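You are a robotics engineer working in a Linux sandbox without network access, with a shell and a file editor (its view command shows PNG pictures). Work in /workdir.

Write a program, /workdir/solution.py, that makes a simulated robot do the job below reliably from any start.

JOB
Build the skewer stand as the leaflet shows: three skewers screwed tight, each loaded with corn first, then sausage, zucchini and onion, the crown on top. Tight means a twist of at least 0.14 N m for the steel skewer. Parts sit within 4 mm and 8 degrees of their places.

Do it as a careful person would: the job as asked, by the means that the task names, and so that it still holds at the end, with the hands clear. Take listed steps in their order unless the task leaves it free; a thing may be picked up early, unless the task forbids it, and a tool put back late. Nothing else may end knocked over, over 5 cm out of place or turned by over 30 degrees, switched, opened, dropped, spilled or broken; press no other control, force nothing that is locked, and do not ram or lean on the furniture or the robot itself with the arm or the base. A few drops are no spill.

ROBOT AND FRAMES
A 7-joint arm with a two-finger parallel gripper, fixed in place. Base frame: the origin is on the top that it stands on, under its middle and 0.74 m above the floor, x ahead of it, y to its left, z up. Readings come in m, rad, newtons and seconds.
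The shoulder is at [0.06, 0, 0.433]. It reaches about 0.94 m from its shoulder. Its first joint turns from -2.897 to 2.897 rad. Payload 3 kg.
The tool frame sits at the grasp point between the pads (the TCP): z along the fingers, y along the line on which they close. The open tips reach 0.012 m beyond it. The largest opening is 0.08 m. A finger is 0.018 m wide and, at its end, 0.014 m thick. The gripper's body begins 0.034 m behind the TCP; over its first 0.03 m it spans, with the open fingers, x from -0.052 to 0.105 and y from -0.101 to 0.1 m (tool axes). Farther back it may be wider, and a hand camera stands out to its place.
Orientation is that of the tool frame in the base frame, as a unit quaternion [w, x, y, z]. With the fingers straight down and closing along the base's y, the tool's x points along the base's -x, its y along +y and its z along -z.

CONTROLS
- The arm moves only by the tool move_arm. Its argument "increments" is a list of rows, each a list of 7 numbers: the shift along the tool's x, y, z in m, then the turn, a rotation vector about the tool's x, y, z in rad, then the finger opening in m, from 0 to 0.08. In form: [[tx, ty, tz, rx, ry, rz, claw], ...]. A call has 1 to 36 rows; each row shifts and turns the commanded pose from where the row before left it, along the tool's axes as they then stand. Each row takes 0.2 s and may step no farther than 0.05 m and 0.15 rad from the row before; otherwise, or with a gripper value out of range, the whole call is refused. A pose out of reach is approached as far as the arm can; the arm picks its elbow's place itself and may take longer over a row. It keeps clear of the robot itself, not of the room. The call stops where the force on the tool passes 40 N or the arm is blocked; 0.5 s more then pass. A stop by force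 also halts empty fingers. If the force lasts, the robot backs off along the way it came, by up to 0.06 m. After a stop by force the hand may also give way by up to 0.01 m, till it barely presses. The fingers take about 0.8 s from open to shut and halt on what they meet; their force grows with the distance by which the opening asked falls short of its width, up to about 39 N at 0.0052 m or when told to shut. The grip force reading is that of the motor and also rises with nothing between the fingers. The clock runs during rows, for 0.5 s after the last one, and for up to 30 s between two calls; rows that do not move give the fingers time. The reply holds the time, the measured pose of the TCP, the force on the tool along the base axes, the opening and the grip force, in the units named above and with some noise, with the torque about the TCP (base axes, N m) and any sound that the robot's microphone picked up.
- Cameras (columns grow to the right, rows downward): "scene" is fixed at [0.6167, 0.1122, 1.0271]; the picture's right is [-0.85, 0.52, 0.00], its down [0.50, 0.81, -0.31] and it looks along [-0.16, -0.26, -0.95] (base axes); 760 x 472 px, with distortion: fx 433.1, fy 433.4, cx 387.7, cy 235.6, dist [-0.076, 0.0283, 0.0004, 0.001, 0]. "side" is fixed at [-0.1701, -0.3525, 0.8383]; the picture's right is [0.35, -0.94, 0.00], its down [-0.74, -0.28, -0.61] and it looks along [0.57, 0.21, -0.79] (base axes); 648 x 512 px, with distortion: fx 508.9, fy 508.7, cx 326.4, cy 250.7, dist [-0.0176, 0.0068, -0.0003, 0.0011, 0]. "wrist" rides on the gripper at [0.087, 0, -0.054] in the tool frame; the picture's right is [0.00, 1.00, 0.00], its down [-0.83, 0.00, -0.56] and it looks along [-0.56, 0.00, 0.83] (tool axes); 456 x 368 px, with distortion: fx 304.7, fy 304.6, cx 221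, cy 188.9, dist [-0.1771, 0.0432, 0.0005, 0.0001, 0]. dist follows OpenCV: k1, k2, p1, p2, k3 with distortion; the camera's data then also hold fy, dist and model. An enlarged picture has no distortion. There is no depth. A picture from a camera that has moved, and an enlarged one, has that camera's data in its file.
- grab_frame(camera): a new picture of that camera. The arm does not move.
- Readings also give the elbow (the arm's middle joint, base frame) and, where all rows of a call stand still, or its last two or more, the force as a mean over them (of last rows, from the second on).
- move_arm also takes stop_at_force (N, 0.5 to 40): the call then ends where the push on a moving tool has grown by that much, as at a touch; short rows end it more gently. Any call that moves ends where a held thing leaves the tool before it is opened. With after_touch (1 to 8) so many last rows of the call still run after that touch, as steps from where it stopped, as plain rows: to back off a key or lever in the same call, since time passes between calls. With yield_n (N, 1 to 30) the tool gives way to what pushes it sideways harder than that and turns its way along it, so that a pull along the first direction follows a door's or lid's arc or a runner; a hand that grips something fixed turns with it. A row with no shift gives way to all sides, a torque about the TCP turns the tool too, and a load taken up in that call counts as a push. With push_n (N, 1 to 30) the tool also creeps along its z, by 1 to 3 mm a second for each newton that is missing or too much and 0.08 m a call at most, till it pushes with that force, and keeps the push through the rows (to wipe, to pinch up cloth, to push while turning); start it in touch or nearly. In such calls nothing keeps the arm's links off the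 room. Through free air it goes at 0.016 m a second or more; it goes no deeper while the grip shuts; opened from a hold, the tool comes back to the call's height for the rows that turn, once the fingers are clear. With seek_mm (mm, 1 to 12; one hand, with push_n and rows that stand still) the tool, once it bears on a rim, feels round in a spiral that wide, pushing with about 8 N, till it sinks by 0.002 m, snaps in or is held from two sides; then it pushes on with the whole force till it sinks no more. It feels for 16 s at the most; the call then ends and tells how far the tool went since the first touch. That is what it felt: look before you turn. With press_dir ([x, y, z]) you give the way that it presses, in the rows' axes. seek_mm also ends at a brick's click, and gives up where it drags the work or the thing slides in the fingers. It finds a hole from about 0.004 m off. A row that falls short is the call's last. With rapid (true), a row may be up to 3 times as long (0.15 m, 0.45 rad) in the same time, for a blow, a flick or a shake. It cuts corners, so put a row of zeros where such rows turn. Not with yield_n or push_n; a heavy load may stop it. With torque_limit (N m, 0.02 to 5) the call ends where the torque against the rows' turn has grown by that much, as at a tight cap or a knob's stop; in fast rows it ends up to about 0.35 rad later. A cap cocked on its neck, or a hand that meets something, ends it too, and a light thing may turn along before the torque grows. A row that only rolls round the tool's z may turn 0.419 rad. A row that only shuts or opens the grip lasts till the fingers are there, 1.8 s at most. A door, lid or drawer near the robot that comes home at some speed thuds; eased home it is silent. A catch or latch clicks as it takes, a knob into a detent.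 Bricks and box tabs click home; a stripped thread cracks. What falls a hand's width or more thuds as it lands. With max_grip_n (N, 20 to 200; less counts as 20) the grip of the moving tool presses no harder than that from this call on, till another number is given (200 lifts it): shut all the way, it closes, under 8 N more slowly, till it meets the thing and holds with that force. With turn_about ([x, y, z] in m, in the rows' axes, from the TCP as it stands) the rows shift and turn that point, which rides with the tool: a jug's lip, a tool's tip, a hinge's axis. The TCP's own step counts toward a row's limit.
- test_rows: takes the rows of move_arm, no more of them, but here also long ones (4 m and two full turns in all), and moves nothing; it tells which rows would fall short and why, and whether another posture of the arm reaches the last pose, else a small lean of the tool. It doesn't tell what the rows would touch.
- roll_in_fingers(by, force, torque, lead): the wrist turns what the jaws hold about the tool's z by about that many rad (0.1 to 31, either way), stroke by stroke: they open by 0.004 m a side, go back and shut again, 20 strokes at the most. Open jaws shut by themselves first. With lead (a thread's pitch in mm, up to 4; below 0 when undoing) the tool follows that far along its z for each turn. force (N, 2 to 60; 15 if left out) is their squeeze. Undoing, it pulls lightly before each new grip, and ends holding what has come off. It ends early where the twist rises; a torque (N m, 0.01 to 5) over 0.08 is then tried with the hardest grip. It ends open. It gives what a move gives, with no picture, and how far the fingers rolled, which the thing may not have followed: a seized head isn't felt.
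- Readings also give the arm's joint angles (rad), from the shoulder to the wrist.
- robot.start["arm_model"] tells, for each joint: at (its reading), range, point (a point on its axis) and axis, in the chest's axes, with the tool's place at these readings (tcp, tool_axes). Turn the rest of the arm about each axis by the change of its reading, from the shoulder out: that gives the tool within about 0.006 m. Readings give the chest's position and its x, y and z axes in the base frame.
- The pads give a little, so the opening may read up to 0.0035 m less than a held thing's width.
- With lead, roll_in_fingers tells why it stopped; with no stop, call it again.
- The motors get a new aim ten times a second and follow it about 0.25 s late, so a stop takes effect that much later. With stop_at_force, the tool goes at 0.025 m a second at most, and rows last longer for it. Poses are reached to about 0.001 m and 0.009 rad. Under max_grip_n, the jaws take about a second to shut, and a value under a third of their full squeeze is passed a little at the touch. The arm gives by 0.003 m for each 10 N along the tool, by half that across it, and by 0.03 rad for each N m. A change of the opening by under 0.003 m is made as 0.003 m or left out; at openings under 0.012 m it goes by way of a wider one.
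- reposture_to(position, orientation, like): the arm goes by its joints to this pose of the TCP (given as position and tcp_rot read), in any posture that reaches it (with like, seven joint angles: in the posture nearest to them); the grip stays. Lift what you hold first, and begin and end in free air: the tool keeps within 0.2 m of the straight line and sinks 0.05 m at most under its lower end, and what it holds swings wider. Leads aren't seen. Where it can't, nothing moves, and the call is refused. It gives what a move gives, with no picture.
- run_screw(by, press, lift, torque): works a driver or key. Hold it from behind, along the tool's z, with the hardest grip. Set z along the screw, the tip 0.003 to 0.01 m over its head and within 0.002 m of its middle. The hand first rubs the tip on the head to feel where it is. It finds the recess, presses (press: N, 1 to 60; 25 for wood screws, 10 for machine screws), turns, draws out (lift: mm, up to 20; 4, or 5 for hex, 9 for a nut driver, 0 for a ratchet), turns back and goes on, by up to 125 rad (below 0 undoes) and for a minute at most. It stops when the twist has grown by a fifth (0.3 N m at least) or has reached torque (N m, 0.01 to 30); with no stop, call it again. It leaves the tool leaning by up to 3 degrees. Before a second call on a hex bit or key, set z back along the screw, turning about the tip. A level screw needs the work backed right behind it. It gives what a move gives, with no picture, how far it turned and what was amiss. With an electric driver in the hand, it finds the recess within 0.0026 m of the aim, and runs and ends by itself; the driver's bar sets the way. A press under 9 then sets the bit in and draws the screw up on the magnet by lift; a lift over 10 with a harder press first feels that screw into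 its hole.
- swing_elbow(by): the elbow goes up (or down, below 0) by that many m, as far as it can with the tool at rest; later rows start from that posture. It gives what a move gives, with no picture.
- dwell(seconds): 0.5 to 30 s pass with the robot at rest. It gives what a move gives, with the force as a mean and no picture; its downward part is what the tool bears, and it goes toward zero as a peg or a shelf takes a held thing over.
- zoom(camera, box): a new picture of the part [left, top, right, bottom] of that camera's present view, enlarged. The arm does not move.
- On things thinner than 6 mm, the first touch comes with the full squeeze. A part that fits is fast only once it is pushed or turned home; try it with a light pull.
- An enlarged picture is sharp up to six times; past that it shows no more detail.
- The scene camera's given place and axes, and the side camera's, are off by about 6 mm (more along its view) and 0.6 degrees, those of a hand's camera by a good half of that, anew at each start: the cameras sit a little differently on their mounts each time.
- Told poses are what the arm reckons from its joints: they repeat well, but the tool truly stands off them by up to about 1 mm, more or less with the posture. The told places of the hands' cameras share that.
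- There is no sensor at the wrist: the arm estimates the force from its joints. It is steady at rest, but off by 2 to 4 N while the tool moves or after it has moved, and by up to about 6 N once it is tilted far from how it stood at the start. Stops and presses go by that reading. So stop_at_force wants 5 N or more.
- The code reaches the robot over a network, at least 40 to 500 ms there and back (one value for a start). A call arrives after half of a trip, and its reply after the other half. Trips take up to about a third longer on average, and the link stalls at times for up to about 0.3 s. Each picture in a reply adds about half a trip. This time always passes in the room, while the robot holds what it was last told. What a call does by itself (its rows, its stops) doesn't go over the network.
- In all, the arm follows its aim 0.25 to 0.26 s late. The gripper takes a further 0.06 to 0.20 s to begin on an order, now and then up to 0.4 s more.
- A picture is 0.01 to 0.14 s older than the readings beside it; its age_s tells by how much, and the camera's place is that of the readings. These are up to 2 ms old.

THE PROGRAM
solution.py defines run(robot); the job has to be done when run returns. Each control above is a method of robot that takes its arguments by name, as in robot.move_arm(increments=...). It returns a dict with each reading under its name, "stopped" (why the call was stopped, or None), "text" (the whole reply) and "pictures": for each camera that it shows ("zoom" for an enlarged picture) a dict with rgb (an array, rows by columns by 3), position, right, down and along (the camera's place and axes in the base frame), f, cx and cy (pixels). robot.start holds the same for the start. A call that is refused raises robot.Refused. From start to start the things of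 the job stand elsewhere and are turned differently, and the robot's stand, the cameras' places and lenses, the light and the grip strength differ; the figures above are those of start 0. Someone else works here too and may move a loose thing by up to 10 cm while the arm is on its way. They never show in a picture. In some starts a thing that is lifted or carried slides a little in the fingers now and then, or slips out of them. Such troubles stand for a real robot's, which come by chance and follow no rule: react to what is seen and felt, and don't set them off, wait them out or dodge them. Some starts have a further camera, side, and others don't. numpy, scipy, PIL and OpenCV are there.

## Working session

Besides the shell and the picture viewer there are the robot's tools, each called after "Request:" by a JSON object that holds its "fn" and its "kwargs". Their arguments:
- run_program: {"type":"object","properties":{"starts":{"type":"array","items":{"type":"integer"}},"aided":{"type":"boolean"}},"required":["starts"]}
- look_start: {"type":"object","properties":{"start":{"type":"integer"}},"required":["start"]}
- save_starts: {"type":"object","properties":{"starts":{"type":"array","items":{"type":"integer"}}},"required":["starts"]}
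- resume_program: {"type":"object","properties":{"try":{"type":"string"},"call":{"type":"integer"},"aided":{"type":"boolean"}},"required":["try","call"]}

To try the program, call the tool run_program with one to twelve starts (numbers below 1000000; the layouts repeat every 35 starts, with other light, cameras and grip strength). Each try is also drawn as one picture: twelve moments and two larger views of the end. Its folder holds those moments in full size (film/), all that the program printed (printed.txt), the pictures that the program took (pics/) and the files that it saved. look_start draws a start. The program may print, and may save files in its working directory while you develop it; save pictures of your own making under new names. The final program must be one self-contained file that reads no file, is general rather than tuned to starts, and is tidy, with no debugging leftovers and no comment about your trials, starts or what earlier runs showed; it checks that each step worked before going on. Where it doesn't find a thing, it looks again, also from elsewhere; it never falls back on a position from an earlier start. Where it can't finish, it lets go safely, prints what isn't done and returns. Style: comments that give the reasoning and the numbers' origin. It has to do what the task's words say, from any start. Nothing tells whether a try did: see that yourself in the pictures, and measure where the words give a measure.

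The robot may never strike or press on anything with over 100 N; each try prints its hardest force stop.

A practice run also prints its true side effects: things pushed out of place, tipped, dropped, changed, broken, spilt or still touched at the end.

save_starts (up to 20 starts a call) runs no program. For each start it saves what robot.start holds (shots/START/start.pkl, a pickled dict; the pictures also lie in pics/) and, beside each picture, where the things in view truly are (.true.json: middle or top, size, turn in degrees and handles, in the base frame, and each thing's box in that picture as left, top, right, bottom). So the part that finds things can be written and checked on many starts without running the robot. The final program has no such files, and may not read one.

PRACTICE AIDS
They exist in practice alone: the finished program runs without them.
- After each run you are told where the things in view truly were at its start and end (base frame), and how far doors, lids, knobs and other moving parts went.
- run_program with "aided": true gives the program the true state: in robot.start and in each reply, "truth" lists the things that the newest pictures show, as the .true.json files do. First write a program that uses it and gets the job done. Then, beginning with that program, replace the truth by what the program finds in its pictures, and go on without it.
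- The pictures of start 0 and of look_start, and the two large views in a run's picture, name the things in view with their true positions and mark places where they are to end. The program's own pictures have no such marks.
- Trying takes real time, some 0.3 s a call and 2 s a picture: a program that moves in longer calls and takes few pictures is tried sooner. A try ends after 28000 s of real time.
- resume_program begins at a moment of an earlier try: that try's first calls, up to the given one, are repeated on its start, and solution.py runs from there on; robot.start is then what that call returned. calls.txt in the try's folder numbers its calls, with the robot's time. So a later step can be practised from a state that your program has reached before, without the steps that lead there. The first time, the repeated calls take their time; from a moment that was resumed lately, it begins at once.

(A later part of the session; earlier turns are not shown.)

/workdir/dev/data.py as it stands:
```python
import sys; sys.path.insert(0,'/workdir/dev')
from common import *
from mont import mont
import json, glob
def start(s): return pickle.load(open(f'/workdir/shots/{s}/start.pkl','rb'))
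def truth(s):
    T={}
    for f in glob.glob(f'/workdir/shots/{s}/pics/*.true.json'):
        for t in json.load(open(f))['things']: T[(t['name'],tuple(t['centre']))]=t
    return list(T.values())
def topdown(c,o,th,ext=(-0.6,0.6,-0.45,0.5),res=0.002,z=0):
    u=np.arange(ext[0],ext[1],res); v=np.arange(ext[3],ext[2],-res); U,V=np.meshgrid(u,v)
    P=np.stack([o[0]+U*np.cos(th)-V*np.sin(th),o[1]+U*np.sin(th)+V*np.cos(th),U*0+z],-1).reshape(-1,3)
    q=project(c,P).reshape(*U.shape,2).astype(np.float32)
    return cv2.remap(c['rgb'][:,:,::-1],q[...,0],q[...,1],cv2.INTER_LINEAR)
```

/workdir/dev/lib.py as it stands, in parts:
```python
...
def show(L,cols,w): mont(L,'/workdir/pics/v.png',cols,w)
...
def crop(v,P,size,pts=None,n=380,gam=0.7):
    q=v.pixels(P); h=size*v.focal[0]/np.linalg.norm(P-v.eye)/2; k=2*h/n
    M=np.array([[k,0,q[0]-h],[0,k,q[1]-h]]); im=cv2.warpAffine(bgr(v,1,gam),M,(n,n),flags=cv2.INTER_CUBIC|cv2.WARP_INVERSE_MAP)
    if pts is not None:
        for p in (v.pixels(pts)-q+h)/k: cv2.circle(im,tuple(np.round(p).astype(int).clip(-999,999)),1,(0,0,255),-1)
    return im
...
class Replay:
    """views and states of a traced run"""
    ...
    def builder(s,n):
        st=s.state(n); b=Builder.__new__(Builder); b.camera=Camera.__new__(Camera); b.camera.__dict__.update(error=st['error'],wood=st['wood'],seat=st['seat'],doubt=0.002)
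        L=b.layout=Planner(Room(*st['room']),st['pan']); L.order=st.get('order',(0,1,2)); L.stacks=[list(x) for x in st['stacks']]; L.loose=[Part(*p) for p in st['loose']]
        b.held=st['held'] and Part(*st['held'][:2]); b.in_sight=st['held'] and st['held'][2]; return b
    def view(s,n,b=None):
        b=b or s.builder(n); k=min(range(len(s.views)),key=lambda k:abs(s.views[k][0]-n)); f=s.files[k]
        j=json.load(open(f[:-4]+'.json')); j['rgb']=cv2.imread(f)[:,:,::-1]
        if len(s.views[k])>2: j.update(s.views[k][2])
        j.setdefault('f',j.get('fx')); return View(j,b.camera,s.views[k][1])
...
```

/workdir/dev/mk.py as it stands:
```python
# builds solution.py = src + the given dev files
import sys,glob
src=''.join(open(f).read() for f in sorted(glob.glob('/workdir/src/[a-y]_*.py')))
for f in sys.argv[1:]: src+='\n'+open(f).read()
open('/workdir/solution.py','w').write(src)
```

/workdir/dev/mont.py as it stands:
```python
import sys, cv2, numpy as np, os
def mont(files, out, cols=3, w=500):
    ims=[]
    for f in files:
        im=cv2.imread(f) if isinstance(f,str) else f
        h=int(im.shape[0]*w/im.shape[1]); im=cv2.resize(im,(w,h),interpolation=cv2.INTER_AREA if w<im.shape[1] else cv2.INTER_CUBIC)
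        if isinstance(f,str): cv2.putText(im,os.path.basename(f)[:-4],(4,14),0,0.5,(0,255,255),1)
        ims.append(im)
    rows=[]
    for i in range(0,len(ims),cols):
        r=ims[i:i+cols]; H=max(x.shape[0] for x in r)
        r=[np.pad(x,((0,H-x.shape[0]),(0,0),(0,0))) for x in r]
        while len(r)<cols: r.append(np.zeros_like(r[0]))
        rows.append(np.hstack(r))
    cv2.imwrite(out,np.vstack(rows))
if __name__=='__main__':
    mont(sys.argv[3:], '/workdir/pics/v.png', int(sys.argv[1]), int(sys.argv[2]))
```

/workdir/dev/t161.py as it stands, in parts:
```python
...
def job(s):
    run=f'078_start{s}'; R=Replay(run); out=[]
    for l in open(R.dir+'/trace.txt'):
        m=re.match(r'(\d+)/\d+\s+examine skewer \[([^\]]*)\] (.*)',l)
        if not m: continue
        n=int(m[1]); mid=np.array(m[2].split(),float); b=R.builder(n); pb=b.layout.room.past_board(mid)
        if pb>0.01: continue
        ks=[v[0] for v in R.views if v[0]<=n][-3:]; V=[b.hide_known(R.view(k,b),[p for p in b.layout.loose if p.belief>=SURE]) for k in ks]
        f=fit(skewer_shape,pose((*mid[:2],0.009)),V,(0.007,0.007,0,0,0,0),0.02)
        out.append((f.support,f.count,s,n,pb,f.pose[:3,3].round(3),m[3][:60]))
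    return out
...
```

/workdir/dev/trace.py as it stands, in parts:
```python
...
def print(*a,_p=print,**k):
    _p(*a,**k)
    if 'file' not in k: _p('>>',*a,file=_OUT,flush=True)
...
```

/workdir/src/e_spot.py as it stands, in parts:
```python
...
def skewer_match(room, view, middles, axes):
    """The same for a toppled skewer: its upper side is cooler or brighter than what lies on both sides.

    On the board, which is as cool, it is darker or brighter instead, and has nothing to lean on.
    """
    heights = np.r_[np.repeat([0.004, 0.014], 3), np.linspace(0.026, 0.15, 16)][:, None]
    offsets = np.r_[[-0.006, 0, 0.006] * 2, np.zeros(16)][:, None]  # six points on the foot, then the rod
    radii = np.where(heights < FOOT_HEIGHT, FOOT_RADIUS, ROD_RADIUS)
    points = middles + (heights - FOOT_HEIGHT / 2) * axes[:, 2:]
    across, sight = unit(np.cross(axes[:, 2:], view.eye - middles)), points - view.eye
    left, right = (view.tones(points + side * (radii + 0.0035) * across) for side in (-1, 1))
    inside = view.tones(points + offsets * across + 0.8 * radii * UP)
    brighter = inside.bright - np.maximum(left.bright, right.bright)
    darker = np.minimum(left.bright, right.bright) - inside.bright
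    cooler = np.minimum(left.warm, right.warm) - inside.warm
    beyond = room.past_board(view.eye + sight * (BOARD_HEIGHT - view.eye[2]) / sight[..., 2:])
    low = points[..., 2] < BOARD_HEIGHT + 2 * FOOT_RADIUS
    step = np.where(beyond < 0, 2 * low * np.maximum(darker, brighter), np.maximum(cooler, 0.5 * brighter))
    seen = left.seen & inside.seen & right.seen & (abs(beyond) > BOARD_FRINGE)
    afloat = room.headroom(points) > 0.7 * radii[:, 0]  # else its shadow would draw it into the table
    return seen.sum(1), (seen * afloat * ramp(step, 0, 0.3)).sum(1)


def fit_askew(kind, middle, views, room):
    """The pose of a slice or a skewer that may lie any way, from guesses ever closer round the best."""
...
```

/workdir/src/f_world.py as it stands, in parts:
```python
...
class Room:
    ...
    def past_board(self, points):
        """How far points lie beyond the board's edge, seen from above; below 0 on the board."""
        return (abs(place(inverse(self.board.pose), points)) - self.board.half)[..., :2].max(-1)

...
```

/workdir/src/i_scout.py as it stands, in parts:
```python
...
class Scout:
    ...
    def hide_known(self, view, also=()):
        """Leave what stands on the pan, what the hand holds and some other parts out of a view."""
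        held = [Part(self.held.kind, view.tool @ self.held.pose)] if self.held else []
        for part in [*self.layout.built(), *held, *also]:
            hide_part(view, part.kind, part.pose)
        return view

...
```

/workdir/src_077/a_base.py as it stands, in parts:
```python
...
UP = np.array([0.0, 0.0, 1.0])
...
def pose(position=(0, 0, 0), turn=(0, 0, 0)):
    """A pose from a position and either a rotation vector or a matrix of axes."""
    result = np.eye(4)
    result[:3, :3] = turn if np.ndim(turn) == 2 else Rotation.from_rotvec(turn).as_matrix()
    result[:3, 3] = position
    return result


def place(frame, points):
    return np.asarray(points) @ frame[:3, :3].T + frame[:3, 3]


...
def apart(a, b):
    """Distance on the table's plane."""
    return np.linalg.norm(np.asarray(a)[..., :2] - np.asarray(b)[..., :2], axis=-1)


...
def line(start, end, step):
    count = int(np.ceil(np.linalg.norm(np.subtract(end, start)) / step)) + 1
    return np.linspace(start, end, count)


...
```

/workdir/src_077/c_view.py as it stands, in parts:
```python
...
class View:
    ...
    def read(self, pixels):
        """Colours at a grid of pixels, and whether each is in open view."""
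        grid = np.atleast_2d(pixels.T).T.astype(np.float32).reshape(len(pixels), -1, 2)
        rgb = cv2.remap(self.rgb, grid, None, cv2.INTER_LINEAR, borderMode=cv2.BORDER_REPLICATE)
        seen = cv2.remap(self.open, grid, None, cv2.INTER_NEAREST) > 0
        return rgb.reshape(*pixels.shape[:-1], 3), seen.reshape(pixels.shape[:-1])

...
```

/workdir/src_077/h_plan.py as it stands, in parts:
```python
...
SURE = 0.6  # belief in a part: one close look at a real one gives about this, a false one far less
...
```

Request:
{"fn": "run_program", "kwargs": {"starts": [201,202,203,204,205,206,207,208], "aided": true}}

```text
start 201: the program ran to its end; ended at 274 s after 138 calls; force stops 0; side effects: none; picture: runs/079_start201/film.png
truly, at the start (base frame, m): skewer pan middle [0.38, -0.263, 0.013], turned 180.0 degrees; corn wheel middle [0.769, -0.432, 0.014], turned -160.0 degrees; sausage slice middle [0.764, -0.262, 0.013], turned -98.0 degrees; zucchini slice middle [0.569, -0.121, 0.016], turned -44.0 degrees; onion slice middle [0.442, -0.399, 0.012], turned -91.0 degrees; corn wheel middle [0.595, -0.256, 0.023], turned 51.0 degrees; sausage slice middle [0.479, -0.094, 0.013], turned 79.0 degrees; zucchini slice middle [0.658, -0.552, 0.011], turned -70.0 degrees; onion slice middle [0.627, -0.329, 0.021], turned 163.0 degrees; corn wheel middle [0.535, -0.374, 0.023], turned -70.0 degrees; sausage slice middle [0.78, -0.089, 0.013], turned 149.0 degrees; zucchini slice middle [0.6, 0.006, 0.011], turned 89.0 degrees; onion slice middle [0.408, -0.068, 0.012], turned 106.0 degrees; skewer crown middle [0.21, -0.218, 0.017], turned 150.0 degrees; steel skewer middle [0.256, -0.309, 0.078], turned -178.0 degrees; steel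 skewer middle [0.252, -0.367, 0.078], turned 169.0 degrees
truly, at the end (base frame, m): skewer pan middle [0.38, -0.264, 0.013], turned -180.0 degrees; corn wheel middle [0.769, -0.432, 0.014], turned -160.0 degrees; sausage slice middle [0.764, -0.262, 0.013], turned -98.0 degrees; zucchini slice middle [0.569, -0.121, 0.016], turned -44.0 degrees; onion slice middle [0.442, -0.399, 0.012], turned -91.0 degrees; corn wheel middle [0.595, -0.256, 0.023], turned 50.0 degrees; sausage slice middle [0.479, -0.094, 0.013], turned 79.0 degrees; zucchini slice middle [0.658, -0.552, 0.011], turned -70.0 degrees; onion slice middle [0.627, -0.329, 0.021], turned 163.0 degrees; corn wheel middle [0.535, -0.374, 0.023], turned -70.0 degrees; sausage slice middle [0.78, -0.089, 0.013], turned 149.0 degrees; zucchini slice middle [0.6, 0.006, 0.011], turned 89.0 degrees; onion slice middle [0.408, -0.068, 0.012], turned 106.0 degrees; skewer crown middle [0.21, -0.218, 0.017], turned 150.0 degrees; steel skewer middle [0.476, 0.005, 0.078], turned -5.0 degrees; steel skewer middle [0.343, -0.254, 0.092], turned -29.0 degrees
Try 1 to screw on skewer 1 failed: dropped on purpose
fallen skewer past board -0.073 true-est [-2.3  0.7  2.4] tilt 95
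done; ready [[0.17, -0.4, 0.0], [0.47, 0.0, 0.0]]

start 202: the program ran to its end; ended at 307 s after 163 calls; force stops 0; side effects: none; picture: runs/079_start202/film.png
truly, at the start (base frame, m): skewer pan middle [0.48, -0.031, 0.013], turned -131.0 degrees; corn wheel middle [0.798, -0.009, 0.014], turned 79.0 degrees; sausage slice middle [0.669, 0.048, 0.022], turned 132.0 degrees; zucchini slice middle [0.39, 0.248, 0.011], turned 34.0 degrees; onion slice middle [0.57, 0.089, 0.021], turned 49.0 degrees; corn wheel middle [0.417, 0.336, 0.014], turned 56.0 degrees; sausage slice middle [0.745, 0.29, 0.013], turned -102.0 degrees; zucchini slice middle [0.634, 0.266, 0.02], turned -19.0 degrees; onion slice middle [0.829, 0.126, 0.017], turned 97.0 degrees; corn wheel middle [0.288, 0.021, 0.014], turned -37.0 degrees; sausage slice middle [0.655, 0.388, 0.013], turned -137.0 degrees; zucchini slice middle [0.542, 0.391, 0.011], turned 12.0 degrees; onion slice middle [0.811, 0.227, 0.012], turned 34.0 degrees; skewer crown middle [0.29, -0.174, 0.017], turned -165.0 degrees; steel skewer middle [0.424, -0.183, 0.078], turned -114.0 degrees; steel skewer middle [0.397, -0.235, 0.078], turned -105.0 degrees
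truly, at the end (base frame, m): skewer pan middle [0.48, -0.031, 0.013], turned -130.0 degrees; corn wheel middle [0.798, -0.009, 0.014], turned 79.0 degrees; sausage slice middle [0.669, 0.048, 0.022], turned 132.0 degrees; zucchini slice middle [0.39, 0.248, 0.011], turned 34.0 degrees; onion slice middle [0.57, 0.089, 0.021], turned 49.0 degrees; corn wheel middle [0.417, 0.336, 0.014], turned 56.0 degrees; sausage slice middle [0.745, 0.29, 0.013], turned -102.0 degrees; zucchini slice middle [0.634, 0.266, 0.02], turned -19.0 degrees; onion slice middle [0.829, 0.126, 0.017], turned 97.0 degrees; corn wheel middle [0.288, 0.021, 0.014], turned -37.0 degrees; sausage slice middle [0.655, 0.388, 0.013], turned -137.0 degrees; zucchini slice middle [0.542, 0.391, 0.011], turned 12.0 degrees; onion slice middle [0.811, 0.227, 0.012], turned 34.0 degrees; skewer crown middle [0.29, -0.174, 0.017], turned -165.0 degrees; steel skewer middle [0.301, 0.301, 0.078], turned -116.0 degrees; steel skewer middle [0.449, -0.052, 0.092], turned 27.0 degrees
Try 1 to screw on skewer 1 failed: dropped on purpose
fallen skewer past board -0.015 true-est [0.1 0.1 0. ] tilt 0
Try 2 to screw on skewer 1 failed: stopped in row 4: the held thing left the tool; the commanded pose is now the measured one
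done; ready [[0.34, -0.27, 0.0], [0.3, 0.3, 0.0]]

start 203: the program ran to its end; ended at 294 s after 148 calls; force stops 0; side effects: none; picture: runs/079_start203/film.png
truly, at the start (base frame, m): skewer pan middle [0.229, -0.313, 0.013], turned -177.0 degrees; corn wheel middle [0.316, -0.144, 0.014], turned -94.0 degrees; sausage slice middle [0.384, -0.263, 0.022], turned -128.0 degrees; zucchini slice middle [0.628, -0.301, 0.011], turned -11.0 degrees; onion slice middle [0.506, -0.548, 0.012], turned -43.0 degrees; corn wheel middle [0.461, -0.345, 0.023], turned 78.0 degrees; sausage slice middle [0.388, -0.34, 0.022], turned 15.0 degrees; zucchini slice middle [0.547, -0.316, 0.02], turned 128.0 degrees; onion slice middle [0.617, -0.482, 0.012], turned -168.0 degrees; corn wheel middle [0.437, -0.14, 0.014], turned -12.0 degrees; sausage slice middle [0.545, -0.226, 0.022], turned 70.0 degrees; zucchini slice middle [0.25, -0.456, 0.011], turned -85.0 degrees; onion slice middle [0.512, -0.416, 0.021], turned -153.0 degrees; skewer crown middle [0.032, -0.231, 0.017], turned -158.0 degrees; steel skewer middle [0.094, -0.446, 0.078], turned -162.0 degrees; steel skewer middle [0.05, -0.394, 0.078], turned 154.0 degrees
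truly, at the end (base frame, m): skewer pan middle [0.229, -0.312, 0.013], turned -177.0 degrees; corn wheel middle [0.316, -0.144, 0.014], turned -94.0 degrees; sausage slice middle [0.384, -0.263, 0.022], turned -128.0 degrees; zucchini slice middle [0.628, -0.301, 0.011], turned -11.0 degrees; onion slice middle [0.506, -0.548, 0.012], turned -43.0 degrees; corn wheel middle [0.461, -0.345, 0.023], turned 78.0 degrees; sausage slice middle [0.388, -0.34, 0.022], turned 15.0 degrees; zucchini slice middle [0.547, -0.316, 0.02], turned 128.0 degrees; onion slice middle [0.617, -0.482, 0.012], turned -168.0 degrees; corn wheel middle [0.437, -0.14, 0.014], turned -12.0 degrees; sausage slice middle [0.545, -0.226, 0.022], turned 70.0 degrees; zucchini slice middle [0.25, -0.456, 0.011], turned -85.0 degrees; onion slice middle [0.512, -0.416, 0.021], turned -153.0 degrees; skewer crown middle [0.032, -0.231, 0.017], turned -158.0 degrees; steel skewer middle [0.541, -0.12, 0.078], turned 146.0 degrees; steel skewer middle [0.192, -0.304, 0.092], turned 51.0 degrees
Try 1 to screw on skewer 1 failed: dropped on purpose
fallen skewer past board -0.100 true-est [0.3 0.4 0. ] tilt 0
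done; ready [[-0.05, -0.37, 0.0], [0.54, -0.12, 0.0]]

start 204: the program ran to its end; ended at 331 s after 158 calls; force stops 0; side effects: none; picture: runs/079_start204/film.png
truly, at the start (base frame, m): skewer pan middle [0.277, -0.305, 0.013], turned -176.0 degrees; corn wheel middle [0.347, -0.029, 0.014], turned 61.0 degrees; sausage slice middle [0.42, -0.054, 0.013], turned 115.0 degrees; zucchini slice middle [0.672, -0.337, 0.011], turned 147.0 degrees; onion slice middle [0.527, -0.5, 0.017], turned 0.0 degrees; corn wheel middle [0.448, -0.208, 0.023], turned 51.0 degrees; sausage slice middle [0.605, -0.387, 0.022], turned 77.0 degrees; zucchini slice middle [0.537, -0.33, 0.02], turned 150.0 degrees; onion slice middle [0.554, -0.621, 0.012], turned 48.0 degrees; corn wheel middle [0.591, -0.246, 0.023], turned -15.0 degrees; sausage slice middle [0.299, -0.119, 0.013], turned -157.0 degrees; zucchini slice middle [0.607, -0.45, 0.02], turned -150.0 degrees; onion slice middle [0.454, -0.45, 0.021], turned 107.0 degrees; skewer crown middle [0.079, -0.23, 0.017], turned -147.0 degrees; steel skewer middle [0.116, -0.387, 0.078], turned -179.0 degrees; steel skewer middle [0.102, -0.45, 0.078], turned 153.0 degrees
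truly, at the end (base frame, m): skewer pan middle [0.276, -0.304, 0.013], turned -175.0 degrees; corn wheel middle [0.347, -0.029, 0.014], turned 61.0 degrees; sausage slice middle [0.42, -0.054, 0.013], turned 115.0 degrees; zucchini slice middle [0.672, -0.337, 0.011], turned 147.0 degrees; onion slice middle [0.527, -0.5, 0.017], turned 0.0 degrees; corn wheel middle [0.448, -0.208, 0.023], turned 51.0 degrees; sausage slice middle [0.605, -0.387, 0.022], turned 77.0 degrees; zucchini slice middle [0.537, -0.33, 0.02], turned 150.0 degrees; onion slice middle [0.554, -0.621, 0.012], turned 48.0 degrees; corn wheel middle [0.591, -0.246, 0.023], turned -15.0 degrees; sausage slice middle [0.299, -0.119, 0.013], turned -157.0 degrees; zucchini slice middle [0.607, -0.45, 0.02], turned -150.0 degrees; onion slice middle [0.454, -0.45, 0.021], turned 107.0 degrees; skewer crown middle [0.079, -0.23, 0.017], turned -147.0 degrees; steel skewer middle [0.51, -0.121, 0.078], turned 161.0 degrees; steel skewer middle [0.239, -0.298, 0.092], turned 33.0 degrees
Try 1 to screw on skewer 1 failed: dropped on purpose
fallen skewer past board -0.053 true-est [-0.6  0.   0. ] tilt 0
Try 2 to screw on skewer 1 failed: stopped in row 7: the held thing left the tool; the commanded pose is now the measured one
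fallen skewer past board -0.093 true-est [-0.2 -0.4  0. ] tilt 0
done; ready [[-0.02, -0.35, 0.0], [0.51, -0.12, 0.0]]

start 205: the program ran to its end; ended at 264 s after 132 calls; force stops 0; side effects: none; picture: runs/079_start205/film.png
truly, at the start (base frame, m): skewer pan middle [0.312, -0.366, 0.013], turned -179.0 degrees; corn wheel middle [0.637, -0.245, 0.023], turned -9.0 degrees; sausage slice middle [0.534, -0.043, 0.013], turned -58.0 degrees; zucchini slice middle [0.732, -0.207, 0.011], turned 114.0 degrees; onion slice middle [0.589, -0.601, 0.012], turned -98.0 degrees; corn wheel middle [0.719, -0.328, 0.014], turned 35.0 degrees; sausage slice middle [0.605, -0.389, 0.022], turned 9.0 degrees; zucchini slice middle [0.552, -0.256, 0.02], turned 21.0 degrees; onion slice middle [0.598, -0.531, 0.012], turned 77.0 degrees; corn wheel middle [0.539, -0.118, 0.014], turned 64.0 degrees; sausage slice middle [0.465, -0.332, 0.022], turned 133.0 degrees; zucchini slice middle [0.681, -0.531, 0.011], turned 108.0 degrees; onion slice middle [0.484, -0.392, 0.021], turned 176.0 degrees; skewer crown middle [0.273, -0.105, 0.017], turned -101.0 degrees; steel skewer middle [0.142, -0.334, 0.078], turned 158.0 degrees; steel skewer middle [0.117, -0.414, 0.078], turned 140.0 degrees
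truly, at the end (base frame, m): skewer pan middle [0.312, -0.366, 0.013], turned -179.0 degrees; corn wheel middle [0.637, -0.245, 0.023], turned -9.0 degrees; sausage slice middle [0.534, -0.043, 0.013], turned -58.0 degrees; zucchini slice middle [0.732, -0.207, 0.011], turned 114.0 degrees; onion slice middle [0.589, -0.601, 0.012], turned -98.0 degrees; corn wheel middle [0.719, -0.328, 0.014], turned 35.0 degrees; sausage slice middle [0.609, -0.39, 0.022], turned 9.0 degrees; zucchini slice middle [0.552, -0.256, 0.02], turned 21.0 degrees; onion slice middle [0.598, -0.531, 0.012], turned 77.0 degrees; corn wheel middle [0.539, -0.118, 0.014], turned 64.0 degrees; sausage slice middle [0.465, -0.332, 0.022], turned 133.0 degrees; zucchini slice middle [0.681, -0.531, 0.011], turned 108.0 degrees; onion slice middle [0.484, -0.392, 0.021], turned 176.0 degrees; skewer crown middle [0.273, -0.105, 0.017], turned -101.0 degrees; steel skewer middle [0.419, -0.103, 0.078], turned -6.0 degrees; steel skewer middle [0.275, -0.357, 0.092], turned -130.0 degrees
Try 1 to screw on skewer 1 failed: dropped on purpose
fallen skewer past board -0.045 true-est [11.7 -3.3  7. ] tilt 82
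done; ready [[0.02, -0.31, 0.0], [0.42, -0.1, 0.0]]

start 206: the program ran to its end; ended at 476 s after 220 calls; force stops 0; side effects: none; picture: runs/079_start206/film.png
truly, at the start (base frame, m): skewer pan middle [0.33, -0.313, 0.013], turned 180.0 degrees; corn wheel middle [0.679, -0.07, 0.014], turned 152.0 degrees; sausage slice middle [0.553, -0.196, 0.022], turned 137.0 degrees; zucchini slice middle [0.3, -0.133, 0.011], turned 115.0 degrees; onion slice middle [0.604, -0.567, 0.012], turned -73.0 degrees; corn wheel middle [0.72, -0.173, 0.014], turned -57.0 degrees; sausage slice middle [0.556, -0.409, 0.022], turned 87.0 degrees; zucchini slice middle [0.337, -0.451, 0.011], turned -167.0 degrees; onion slice middle [0.725, -0.333, 0.012], turned -152.0 degrees; corn wheel middle [0.486, -0.345, 0.023], turned -79.0 degrees; sausage slice middle [0.726, -0.52, 0.013], turned 152.0 degrees; zucchini slice middle [0.465, -0.071, 0.011], turned -122.0 degrees; onion slice middle [0.48, -0.446, 0.021], turned -49.0 degrees; skewer crown middle [0.135, -0.193, 0.017], turned -168.0 degrees; steel skewer middle [0.211, -0.422, 0.078], turned 170.0 degrees; steel skewer middle [0.14, -0.44, 0.078], turned 162.0 degrees
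truly, at the end (base frame, m): skewer pan middle [0.33, -0.313, 0.013], turned 180.0 degrees; corn wheel middle [0.679, -0.07, 0.014], turned 152.0 degrees; sausage slice middle [0.553, -0.196, 0.022], turned 137.0 degrees; zucchini slice middle [0.3, -0.133, 0.011], turned 115.0 degrees; onion slice middle [0.604, -0.567, 0.012], turned -73.0 degrees; corn wheel middle [0.72, -0.173, 0.014], turned -57.0 degrees; sausage slice middle [0.556, -0.409, 0.022], turned 87.0 degrees; zucchini slice middle [0.337, -0.451, 0.011], turned -167.0 degrees; onion slice middle [0.725, -0.333, 0.012], turned -152.0 degrees; corn wheel middle [0.486, -0.345, 0.023], turned -79.0 degrees; sausage slice middle [0.726, -0.52, 0.013], turned 152.0 degrees; zucchini slice middle [0.465, -0.071, 0.011], turned -122.0 degrees; onion slice middle [0.48, -0.446, 0.021], turned -49.0 degrees; skewer crown middle [0.135, -0.193, 0.017], turned -168.0 degrees; steel skewer middle [0.293, -0.304, 0.092], turned -110.0 degrees; steel skewer middle [0.598, -0.007, 0.078], turned -15.0 degrees
Try 1 to screw on skewer 1 failed: dropped on purpose
fallen skewer past board -0.094 true-est [0.1 0.9 0. ] tilt 0
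Try 2 to screw on skewer 1 failed: stopped in row 16: the held thing left the tool; the commanded pose is now the measured one
fallen skewer past board 0.254 true-est [0.1 1.1 0.7] tilt 95
Try 3 to screw on skewer 1 failed: stopped in row 4: the held thing left the tool; the commanded pose is now the measured one
done; ready [[0.01, -0.42, 0.0], [0.6, -0.01, 0.0]]

start 207: the program ran to its end; ended at 370 s after 155 calls; force stops 0; side effects: none; picture: runs/079_start207/film.png
truly, at the start (base frame, m): skewer pan middle [0.275, -0.31, 0.013], turned -179.0 degrees; corn wheel middle [0.347, -0.135, 0.014], turned 165.0 degrees; sausage slice middle [0.544, -0.491, 0.018], turned 27.0 degrees; zucchini slice middle [0.451, -0.094, 0.011], turned 27.0 degrees; onion slice middle [0.667, -0.195, 0.012], turned 126.0 degrees; corn wheel middle [0.435, -0.216, 0.023], turned 168.0 degrees; sausage slice middle [0.528, -0.405, 0.022], turned 100.0 degrees; zucchini slice middle [0.585, -0.363, 0.02], turned 95.0 degrees; onion slice middle [0.672, -0.327, 0.012], turned 77.0 degrees; corn wheel middle [0.572, -0.58, 0.014], turned -82.0 degrees; sausage slice middle [0.303, -0.443, 0.013], turned 81.0 degrees; zucchini slice middle [0.586, -0.205, 0.02], turned 20.0 degrees; onion slice middle [0.43, -0.445, 0.021], turned -49.0 degrees; skewer crown middle [0.053, -0.222, 0.017], turned -160.0 degrees; steel skewer middle [0.14, -0.458, 0.078], turned -171.0 degrees; steel skewer middle [0.059, -0.405, 0.078], turned 164.0 degrees
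truly, at the end (base frame, m): skewer pan middle [0.274, -0.308, 0.013], turned -179.0 degrees; corn wheel middle [0.347, -0.135, 0.014], turned 165.0 degrees; sausage slice middle [0.544, -0.491, 0.018], turned 27.0 degrees; zucchini slice middle [0.451, -0.094, 0.011], turned 27.0 degrees; onion slice middle [0.667, -0.195, 0.012], turned 126.0 degrees; corn wheel middle [0.435, -0.216, 0.023], turned 168.0 degrees; sausage slice middle [0.528, -0.405, 0.022], turned 100.0 degrees; zucchini slice middle [0.585, -0.363, 0.02], turned 95.0 degrees; onion slice middle [0.672, -0.327, 0.012], turned 77.0 degrees; corn wheel middle [0.572, -0.58, 0.014], turned -82.0 degrees; sausage slice middle [0.303, -0.443, 0.013], turned 81.0 degrees; zucchini slice middle [0.586, -0.205, 0.02], turned 20.0 degrees; onion slice middle [0.43, -0.446, 0.021], turned -49.0 degrees; skewer crown middle [0.053, -0.222, 0.017], turned -160.0 degrees; steel skewer middle [0.571, -0.09, 0.078], turned -108.0 degrees; steel skewer middle [0.238, -0.299, 0.092], turned 29.0 degrees
Try 1 to screw on skewer 1 failed: dropped on purpose
fallen skewer past board -0.078 true-est [0.4 0.9 0. ] tilt 0
done; ready [[0.01, -0.52, 0.0], [0.57, -0.09, 0.0]]

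start 208: the program ran to its end; ended at 583 s after 247 calls; force stops 0; side effects: none; picture: runs/079_start208/film.png
truly, at the start (base frame, m): skewer pan middle [0.402, 0.098, 0.013], turned -134.0 degrees; corn wheel middle [0.267, 0.224, 0.014], turned -118.0 degrees; sausage slice middle [0.469, 0.478, 0.013], turned 110.0 degrees; zucchini slice middle [0.644, 0.314, 0.02], turned 137.0 degrees; onion slice middle [0.814, 0.203, 0.012], turned 64.0 degrees; corn wheel middle [0.433, 0.323, 0.02], turned -173.0 degrees; sausage slice middle [0.361, 0.407, 0.013], turned 126.0 degrees; zucchini slice middle [0.562, 0.189, 0.02], turned -90.0 degrees; onion slice middle [0.654, 0.443, 0.012], turned 13.0 degrees; corn wheel middle [0.61, 0.109, 0.023], turned 73.0 degrees; sausage slice middle [0.468, -0.028, 0.013], turned -38.0 degrees; zucchini slice middle [0.584, 0.365, 0.02], turned -48.0 degrees; onion slice middle [0.711, 0.218, 0.021], turned 77.0 degrees; skewer crown middle [0.268, -0.008, 0.017], turned -134.0 degrees; steel skewer middle [0.394, -0.088, 0.078], turned -124.0 degrees; steel skewer middle [0.351, -0.121, 0.078], turned -149.0 degrees
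truly, at the end (base frame, m): skewer pan middle [0.401, 0.099, 0.013], turned -134.0 degrees; corn wheel middle [0.267, 0.224, 0.014], turned -118.0 degrees; sausage slice middle [0.469, 0.478, 0.013], turned 110.0 degrees; zucchini slice middle [0.644, 0.314, 0.02], turned 137.0 degrees; onion slice middle [0.814, 0.203, 0.012], turned 64.0 degrees; corn wheel middle [0.433, 0.323, 0.02], turned -173.0 degrees; sausage slice middle [0.361, 0.407, 0.013], turned 126.0 degrees; zucchini slice middle [0.562, 0.189, 0.02], turned -90.0 degrees; onion slice middle [0.654, 0.443, 0.012], turned 13.0 degrees; corn wheel middle [0.61, 0.109, 0.023], turned 73.0 degrees; sausage slice middle [0.468, -0.028, 0.013], turned -38.0 degrees; zucchini slice middle [0.584, 0.365, 0.02], turned -48.0 degrees; onion slice middle [0.711, 0.218, 0.021], turned 77.0 degrees; skewer crown middle [0.268, -0.008, 0.017], turned -134.0 degrees; steel skewer middle [0.615, 0.335, 0.016], turned -32.0 degrees; steel skewer middle [0.369, 0.079, 0.092], turned -22.0 degrees
Try 1 to screw on skewer 1 failed: dropped on purpose
done; ready [[0.29, -0.15, 0.0]]
```

```bash
cd /workdir/dev; grep examine ../runs/079_start208/trace.txt | cut -c1-100; cat > t164.py <<'EOF'
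from lib import *
import re
ims=[]
R=Replay('079_start208'); c=np.array([0.615,0.335,0.016])
for l in open(R.dir+'/trace.txt'):
    m=re.match(r'(\d+)/\d+\s+examine skewer \[([^\]]*)\] (.*)',l)
    if not m: continue
    n=int(m[1]); mid=np.array(m[2].split(),float)
    if apart(mid,c)>0.1: continue
    ks=[v[0] for v in R.views if v[0]<=n][-3:]; b=R.builder(n); V=[b.hide_known(R.view(k,b),[p for p in b.layout.loose if p.belief>=SURE]) for k in ks]
    f=fit_askew('skewer',mid,V,b.layout.room)
    print(n,mid,'%.2f %d'%(f.support,f.count),place(f.pose,0.078*UP).round(4),f.pose[:3,2].round(2))
    ims+=[crop(v,c,0.3,place(f.pose,line((0,0,0),0.156*UP,0.004)),n=390) for v in V]
show(ims[:12],4,390)
EOF
python3 t164.py
```

```text
82/129   examine skewer [0.569 0.284 0.014] None
89/148   examine skewer [0.536 0.176 0.014] None
98/172   examine skewer [0.704 0.17  0.014] None
110/200   examine skewer [0.749 0.232 0.014] None
124/233   examine skewer [0.604 0.332 0.014] None
133/257   examine skewer [0.543 0.338 0.014] None
146/289   examine skewer [ 0.108 -0.161  0.014] None
160/335   examine skewer [0.434 0.28  0.014] None
167/356   examine skewer [0.635 0.352 0.014] None
183/398   examine skewer [0.6   0.229 0.014] None
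192/424   examine skewer [0.604 0.39  0.014] None
199/439   examine skewer [0.577 0.132 0.014] None
82 [0.569 0.284 0.014] 0.64 58 [0.625  0.3394 0.0134] [ 0.68  0.72 -0.1 ]
124 [0.604 0.332 0.014] 0.56 63 [0.6389 0.356  0.0112] [ 0.68  0.72 -0.12]
133 [0.543 0.338 0.014] 0.40 28 [0.6376 0.3459 0.0181] [ 1.   -0.05 -0.03]
167 [0.635 0.352 0.014] 0.63 53 [0.5952 0.3049 0.0183] [-0.61 -0.79 -0.08]
192 [0.604 0.39  0.014] 0.54 50 [0.6371 0.3586 0.017 ] [ 0.73 -0.68 -0.08]
```

View /workdir/pics/v.png

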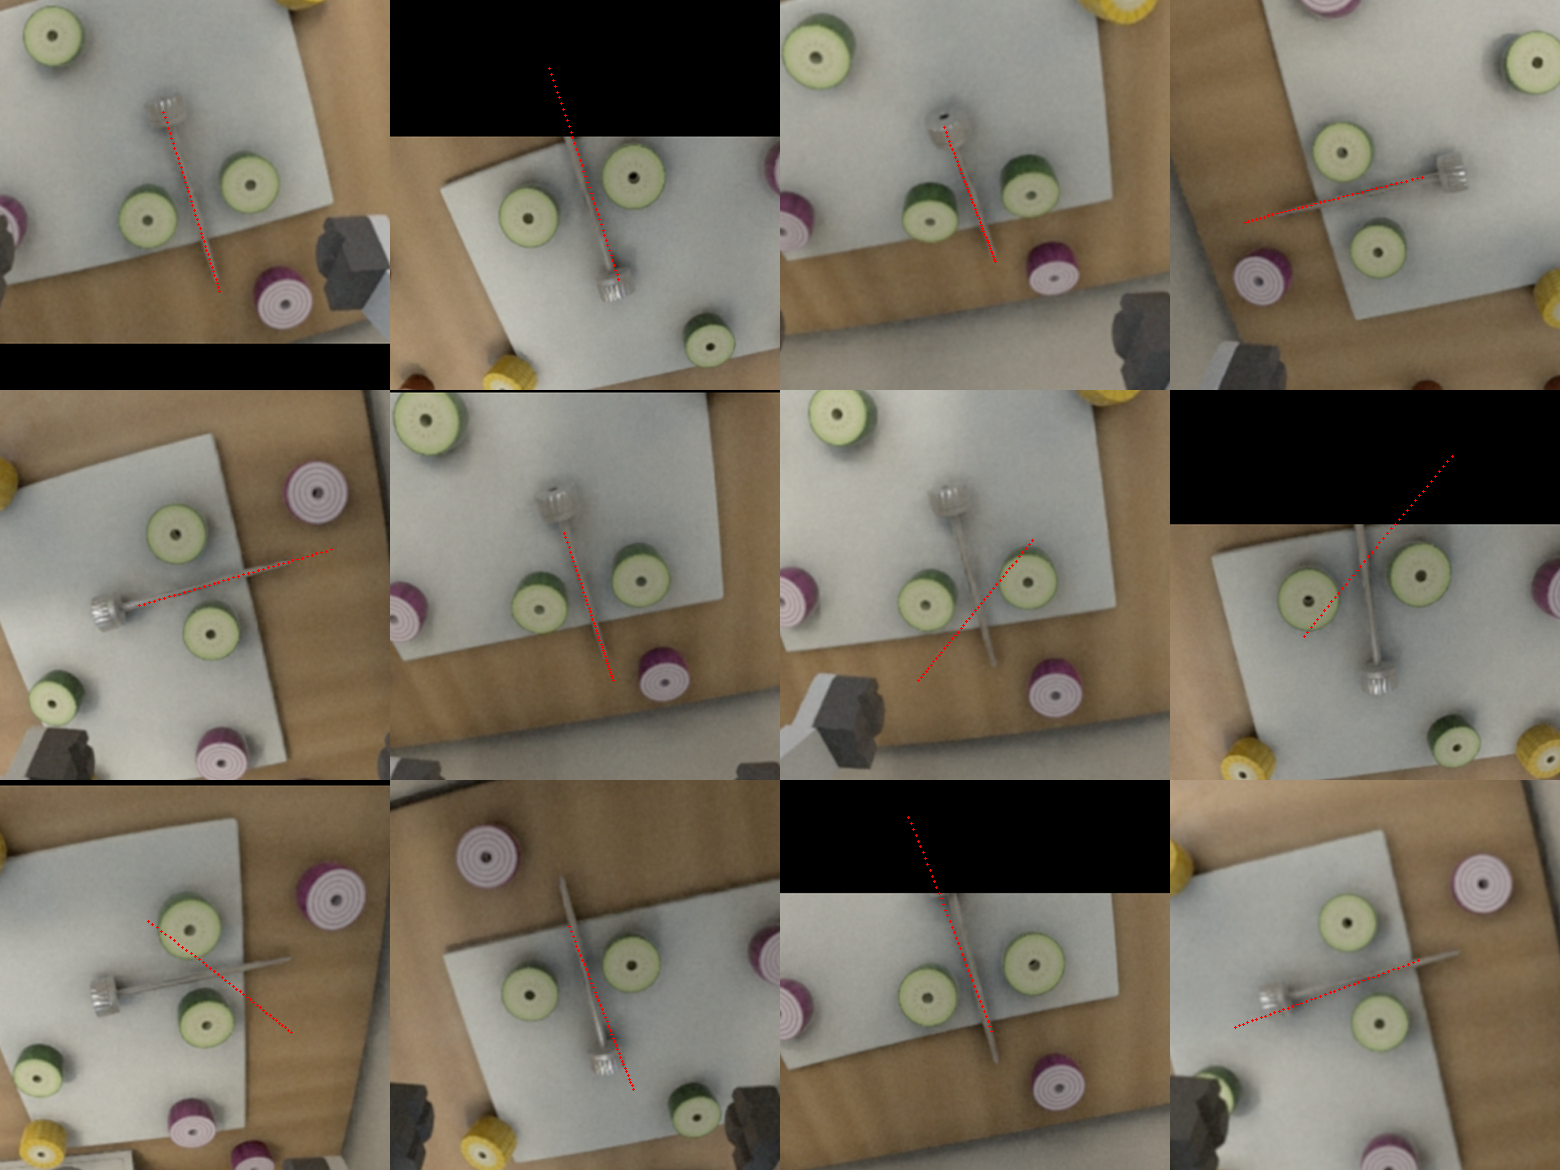

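```bash
cd /workdir/dev && cat > t165.py <<'EOF'
from lib import *
import re
from multiprocessing import Pool
src=open('/workdir/src/e_spot.py').read(); Gs=[]
for k in (2,3,4):
    G=dict(globals()); exec(src.replace('2 * low *','%d * low *'%k),G); Gs.append(G)
def job(run):
    R=Replay(run); out=[]
    for l in open(R.dir+'/trace.txt'):
        m=re.match(r'(\d+)/\d+\s+examine skewer \[([^\]]*)\] (.*)',l)
        if not m or "'tilt 0'" in l: continue
        n=int(m[1]); mid=np.array(m[2].split(),float); b=R.builder(n); pb=b.layout.room.past_board(mid)
        if pb>0.03 or n>480: continue
        ks=[v[0] for v in R.views if v[0]<=n][-3:]; V=[b.hide_known(R.view(k,b),[p for p in b.layout.loose if p.belief>=SURE]) for k in ks]
        F=[G['fit_askew']('skewer',mid,V,b.layout.room) for G in Gs]
        out.append(([f.support*(f.count>35) for f in F],run,n,F[1].pose[:3,3].round(3),F[1].pose[:3,2].round(2),m[3][:4]))
    return out
with Pool(2) as p: O=sum(p.map(job,[f'078_start{s}' for s in range(193,201)]+[f'079_start{s}' for s in range(201,209)],1),[])
print(len(O))
for o in sorted(O,key=lambda o:-o[0][1])[:36]: print(np.round(o[0],2),*o[1:])
EOF
time python3 t165.py
```

```text
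156
[0.97 1.   1.  ] 078_start197 166 [0.566 0.181 0.027] [-0.72 -0.69 -0.07] (arr
[0.86 0.92 0.95] 078_start200 86 [0.277 0.555 0.026] [ 0.99 -0.08 -0.08] (arr
[0.87 0.91 0.92] 078_start196 194 [ 0.601 -0.267  0.019] [-0.96 -0.28 -0.05] (arr
[0.8  0.91 0.86] 078_start194 87 [0.703 0.232 0.022] [ 0.31  0.94 -0.12] (arr
[0.85 0.89 0.9 ] 078_start198 114 [ 0.567 -0.216  0.023] [ 0.98  0.11 -0.15] (arr
[0.82 0.89 0.88] 078_start196 299 [ 0.601 -0.268  0.021] [-0.96 -0.28 -0.07] (arr
[0.84 0.88 0.9 ] 078_start195 278 [ 0.467 -0.189  0.02 ] [-0.98 -0.16 -0.08] (arr
[0.82 0.88 0.91] 079_start205 80 [ 0.484 -0.342  0.019] [ 0.93 -0.37  0.03] (arr
[0.82 0.87 0.89] 078_start196 432 [ 0.598 -0.268  0.022] [-0.96 -0.29 -0.05] (arr
[0.84 0.86 0.89] 078_start196 367 [ 0.601 -0.263  0.02 ] [-0.96 -0.29 -0.04] (arr
[0.74 0.86 0.88] 078_start196 318 [ 0.448 -0.318  0.023] [ 0.95  0.31 -0.04] (arr
[0.64 0.8  0.84] 078_start196 392 [ 0.461 -0.315  0.02 ] [ 0.94  0.33 -0.03] None
[0.81 0.79 0.91] 079_start201 81 [ 0.571 -0.219  0.016] [ 0.99  0.1  -0.03] (arr
[0.64 0.76 0.82] 078_start196 385 [ 0.47  -0.314  0.019] [0.93 0.37 0.06] None
[0.67 0.75 0.81] 078_start196 340 [ 0.467 -0.313  0.02 ] [ 0.94  0.33 -0.05] None
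[0.63 0.74 0.81] 078_start196 243 [ 0.468 -0.312  0.024] [ 0.95  0.31 -0.07] None
[0.64 0.74 0.73] 079_start208 82 [0.578 0.29  0.023] [ 0.69  0.72 -0.13] None
[0.61 0.74 0.75] 078_start195 153 [ 0.54  -0.38   0.032] [-0.8   0.6  -0.08] None
[0.65 0.73 0.75] 078_start199 186 [ 0.488 -0.278  0.02 ] [ 1.   -0.07 -0.07] (arr
[0.66 0.72 0.73] 078_start196 236 [ 0.45  -0.311  0.026] [ 0.96  0.28 -0.  ] None
[0.63 0.72 0.75] 079_start208 167 [0.643 0.366 0.024] [-0.62 -0.78 -0.05] None
[0.6  0.71 0.68] 078_start200 208 [0.376 0.46  0.019] [-0.99 -0.11 -0.04] None
[0.65 0.7  0.68] 078_start198 296 [ 0.517 -0.292  0.026] [ 0.84 -0.53  0.09] None
[0.57 0.69 0.63] 078_start198 422 [ 0.514 -0.293  0.019] [ 0.84 -0.5   0.18] None
[0.64 0.67 0.67] 078_start200 181 [0.383 0.525 0.025] [-0.51 -0.86 -0.05] None
[0.62 0.64 0.67] 078_start200 214 [0.199 0.504 0.019] [-0.01  1.   -0.03] None
[0.   0.64 0.  ] 078_start196 413 [ 0.453 -0.467  0.02 ] [-0.    1.   -0.05] None
[0.54 0.63 0.68] 079_start208 192 [0.58  0.413 0.02 ] [ 0.72 -0.69 -0.06] None
[0.56 0.62 0.65] 079_start208 124 [0.585 0.3   0.022] [ 0.68  0.72 -0.14] None
[0.   0.62 0.71] 078_start200 228 [0.256 0.453 0.02 ] [ 1.   -0.01 -0.07] None
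[0.   0.61 0.61] 078_start200 291 [0.258 0.454 0.02 ] [ 1.   -0.02 -0.04] None
[0.   0.61 0.63] 078_start193 148 [ 0.409 -0.207  0.022] [-0.08 -0.99 -0.09] None
[0.   0.61 0.57] 078_start198 232 [ 0.406 -0.426  0.021] [ 1.   -0.   -0.07] None
[0.41 0.6  0.65] 078_start197 425 [0.528 0.21  0.034] [ 0.93  0.36 -0.06] None
[0.56 0.6  0.71] 078_start195 351 [ 0.532 -0.373  0.021] [-0.79  0.61 -0.09] None
[0.43 0.59 0.64] 078_start197 269 [0.519 0.208 0.032] [0.94 0.35 0.01] None
real	2m50.439s
user	3m54.849s
sys	1m23.980s
```

```bash
cd /workdir && rm -rf src_079 && cp -r src src_079 && python3 dev/mk.py dev/trace.py
```

```text
(no output)
```

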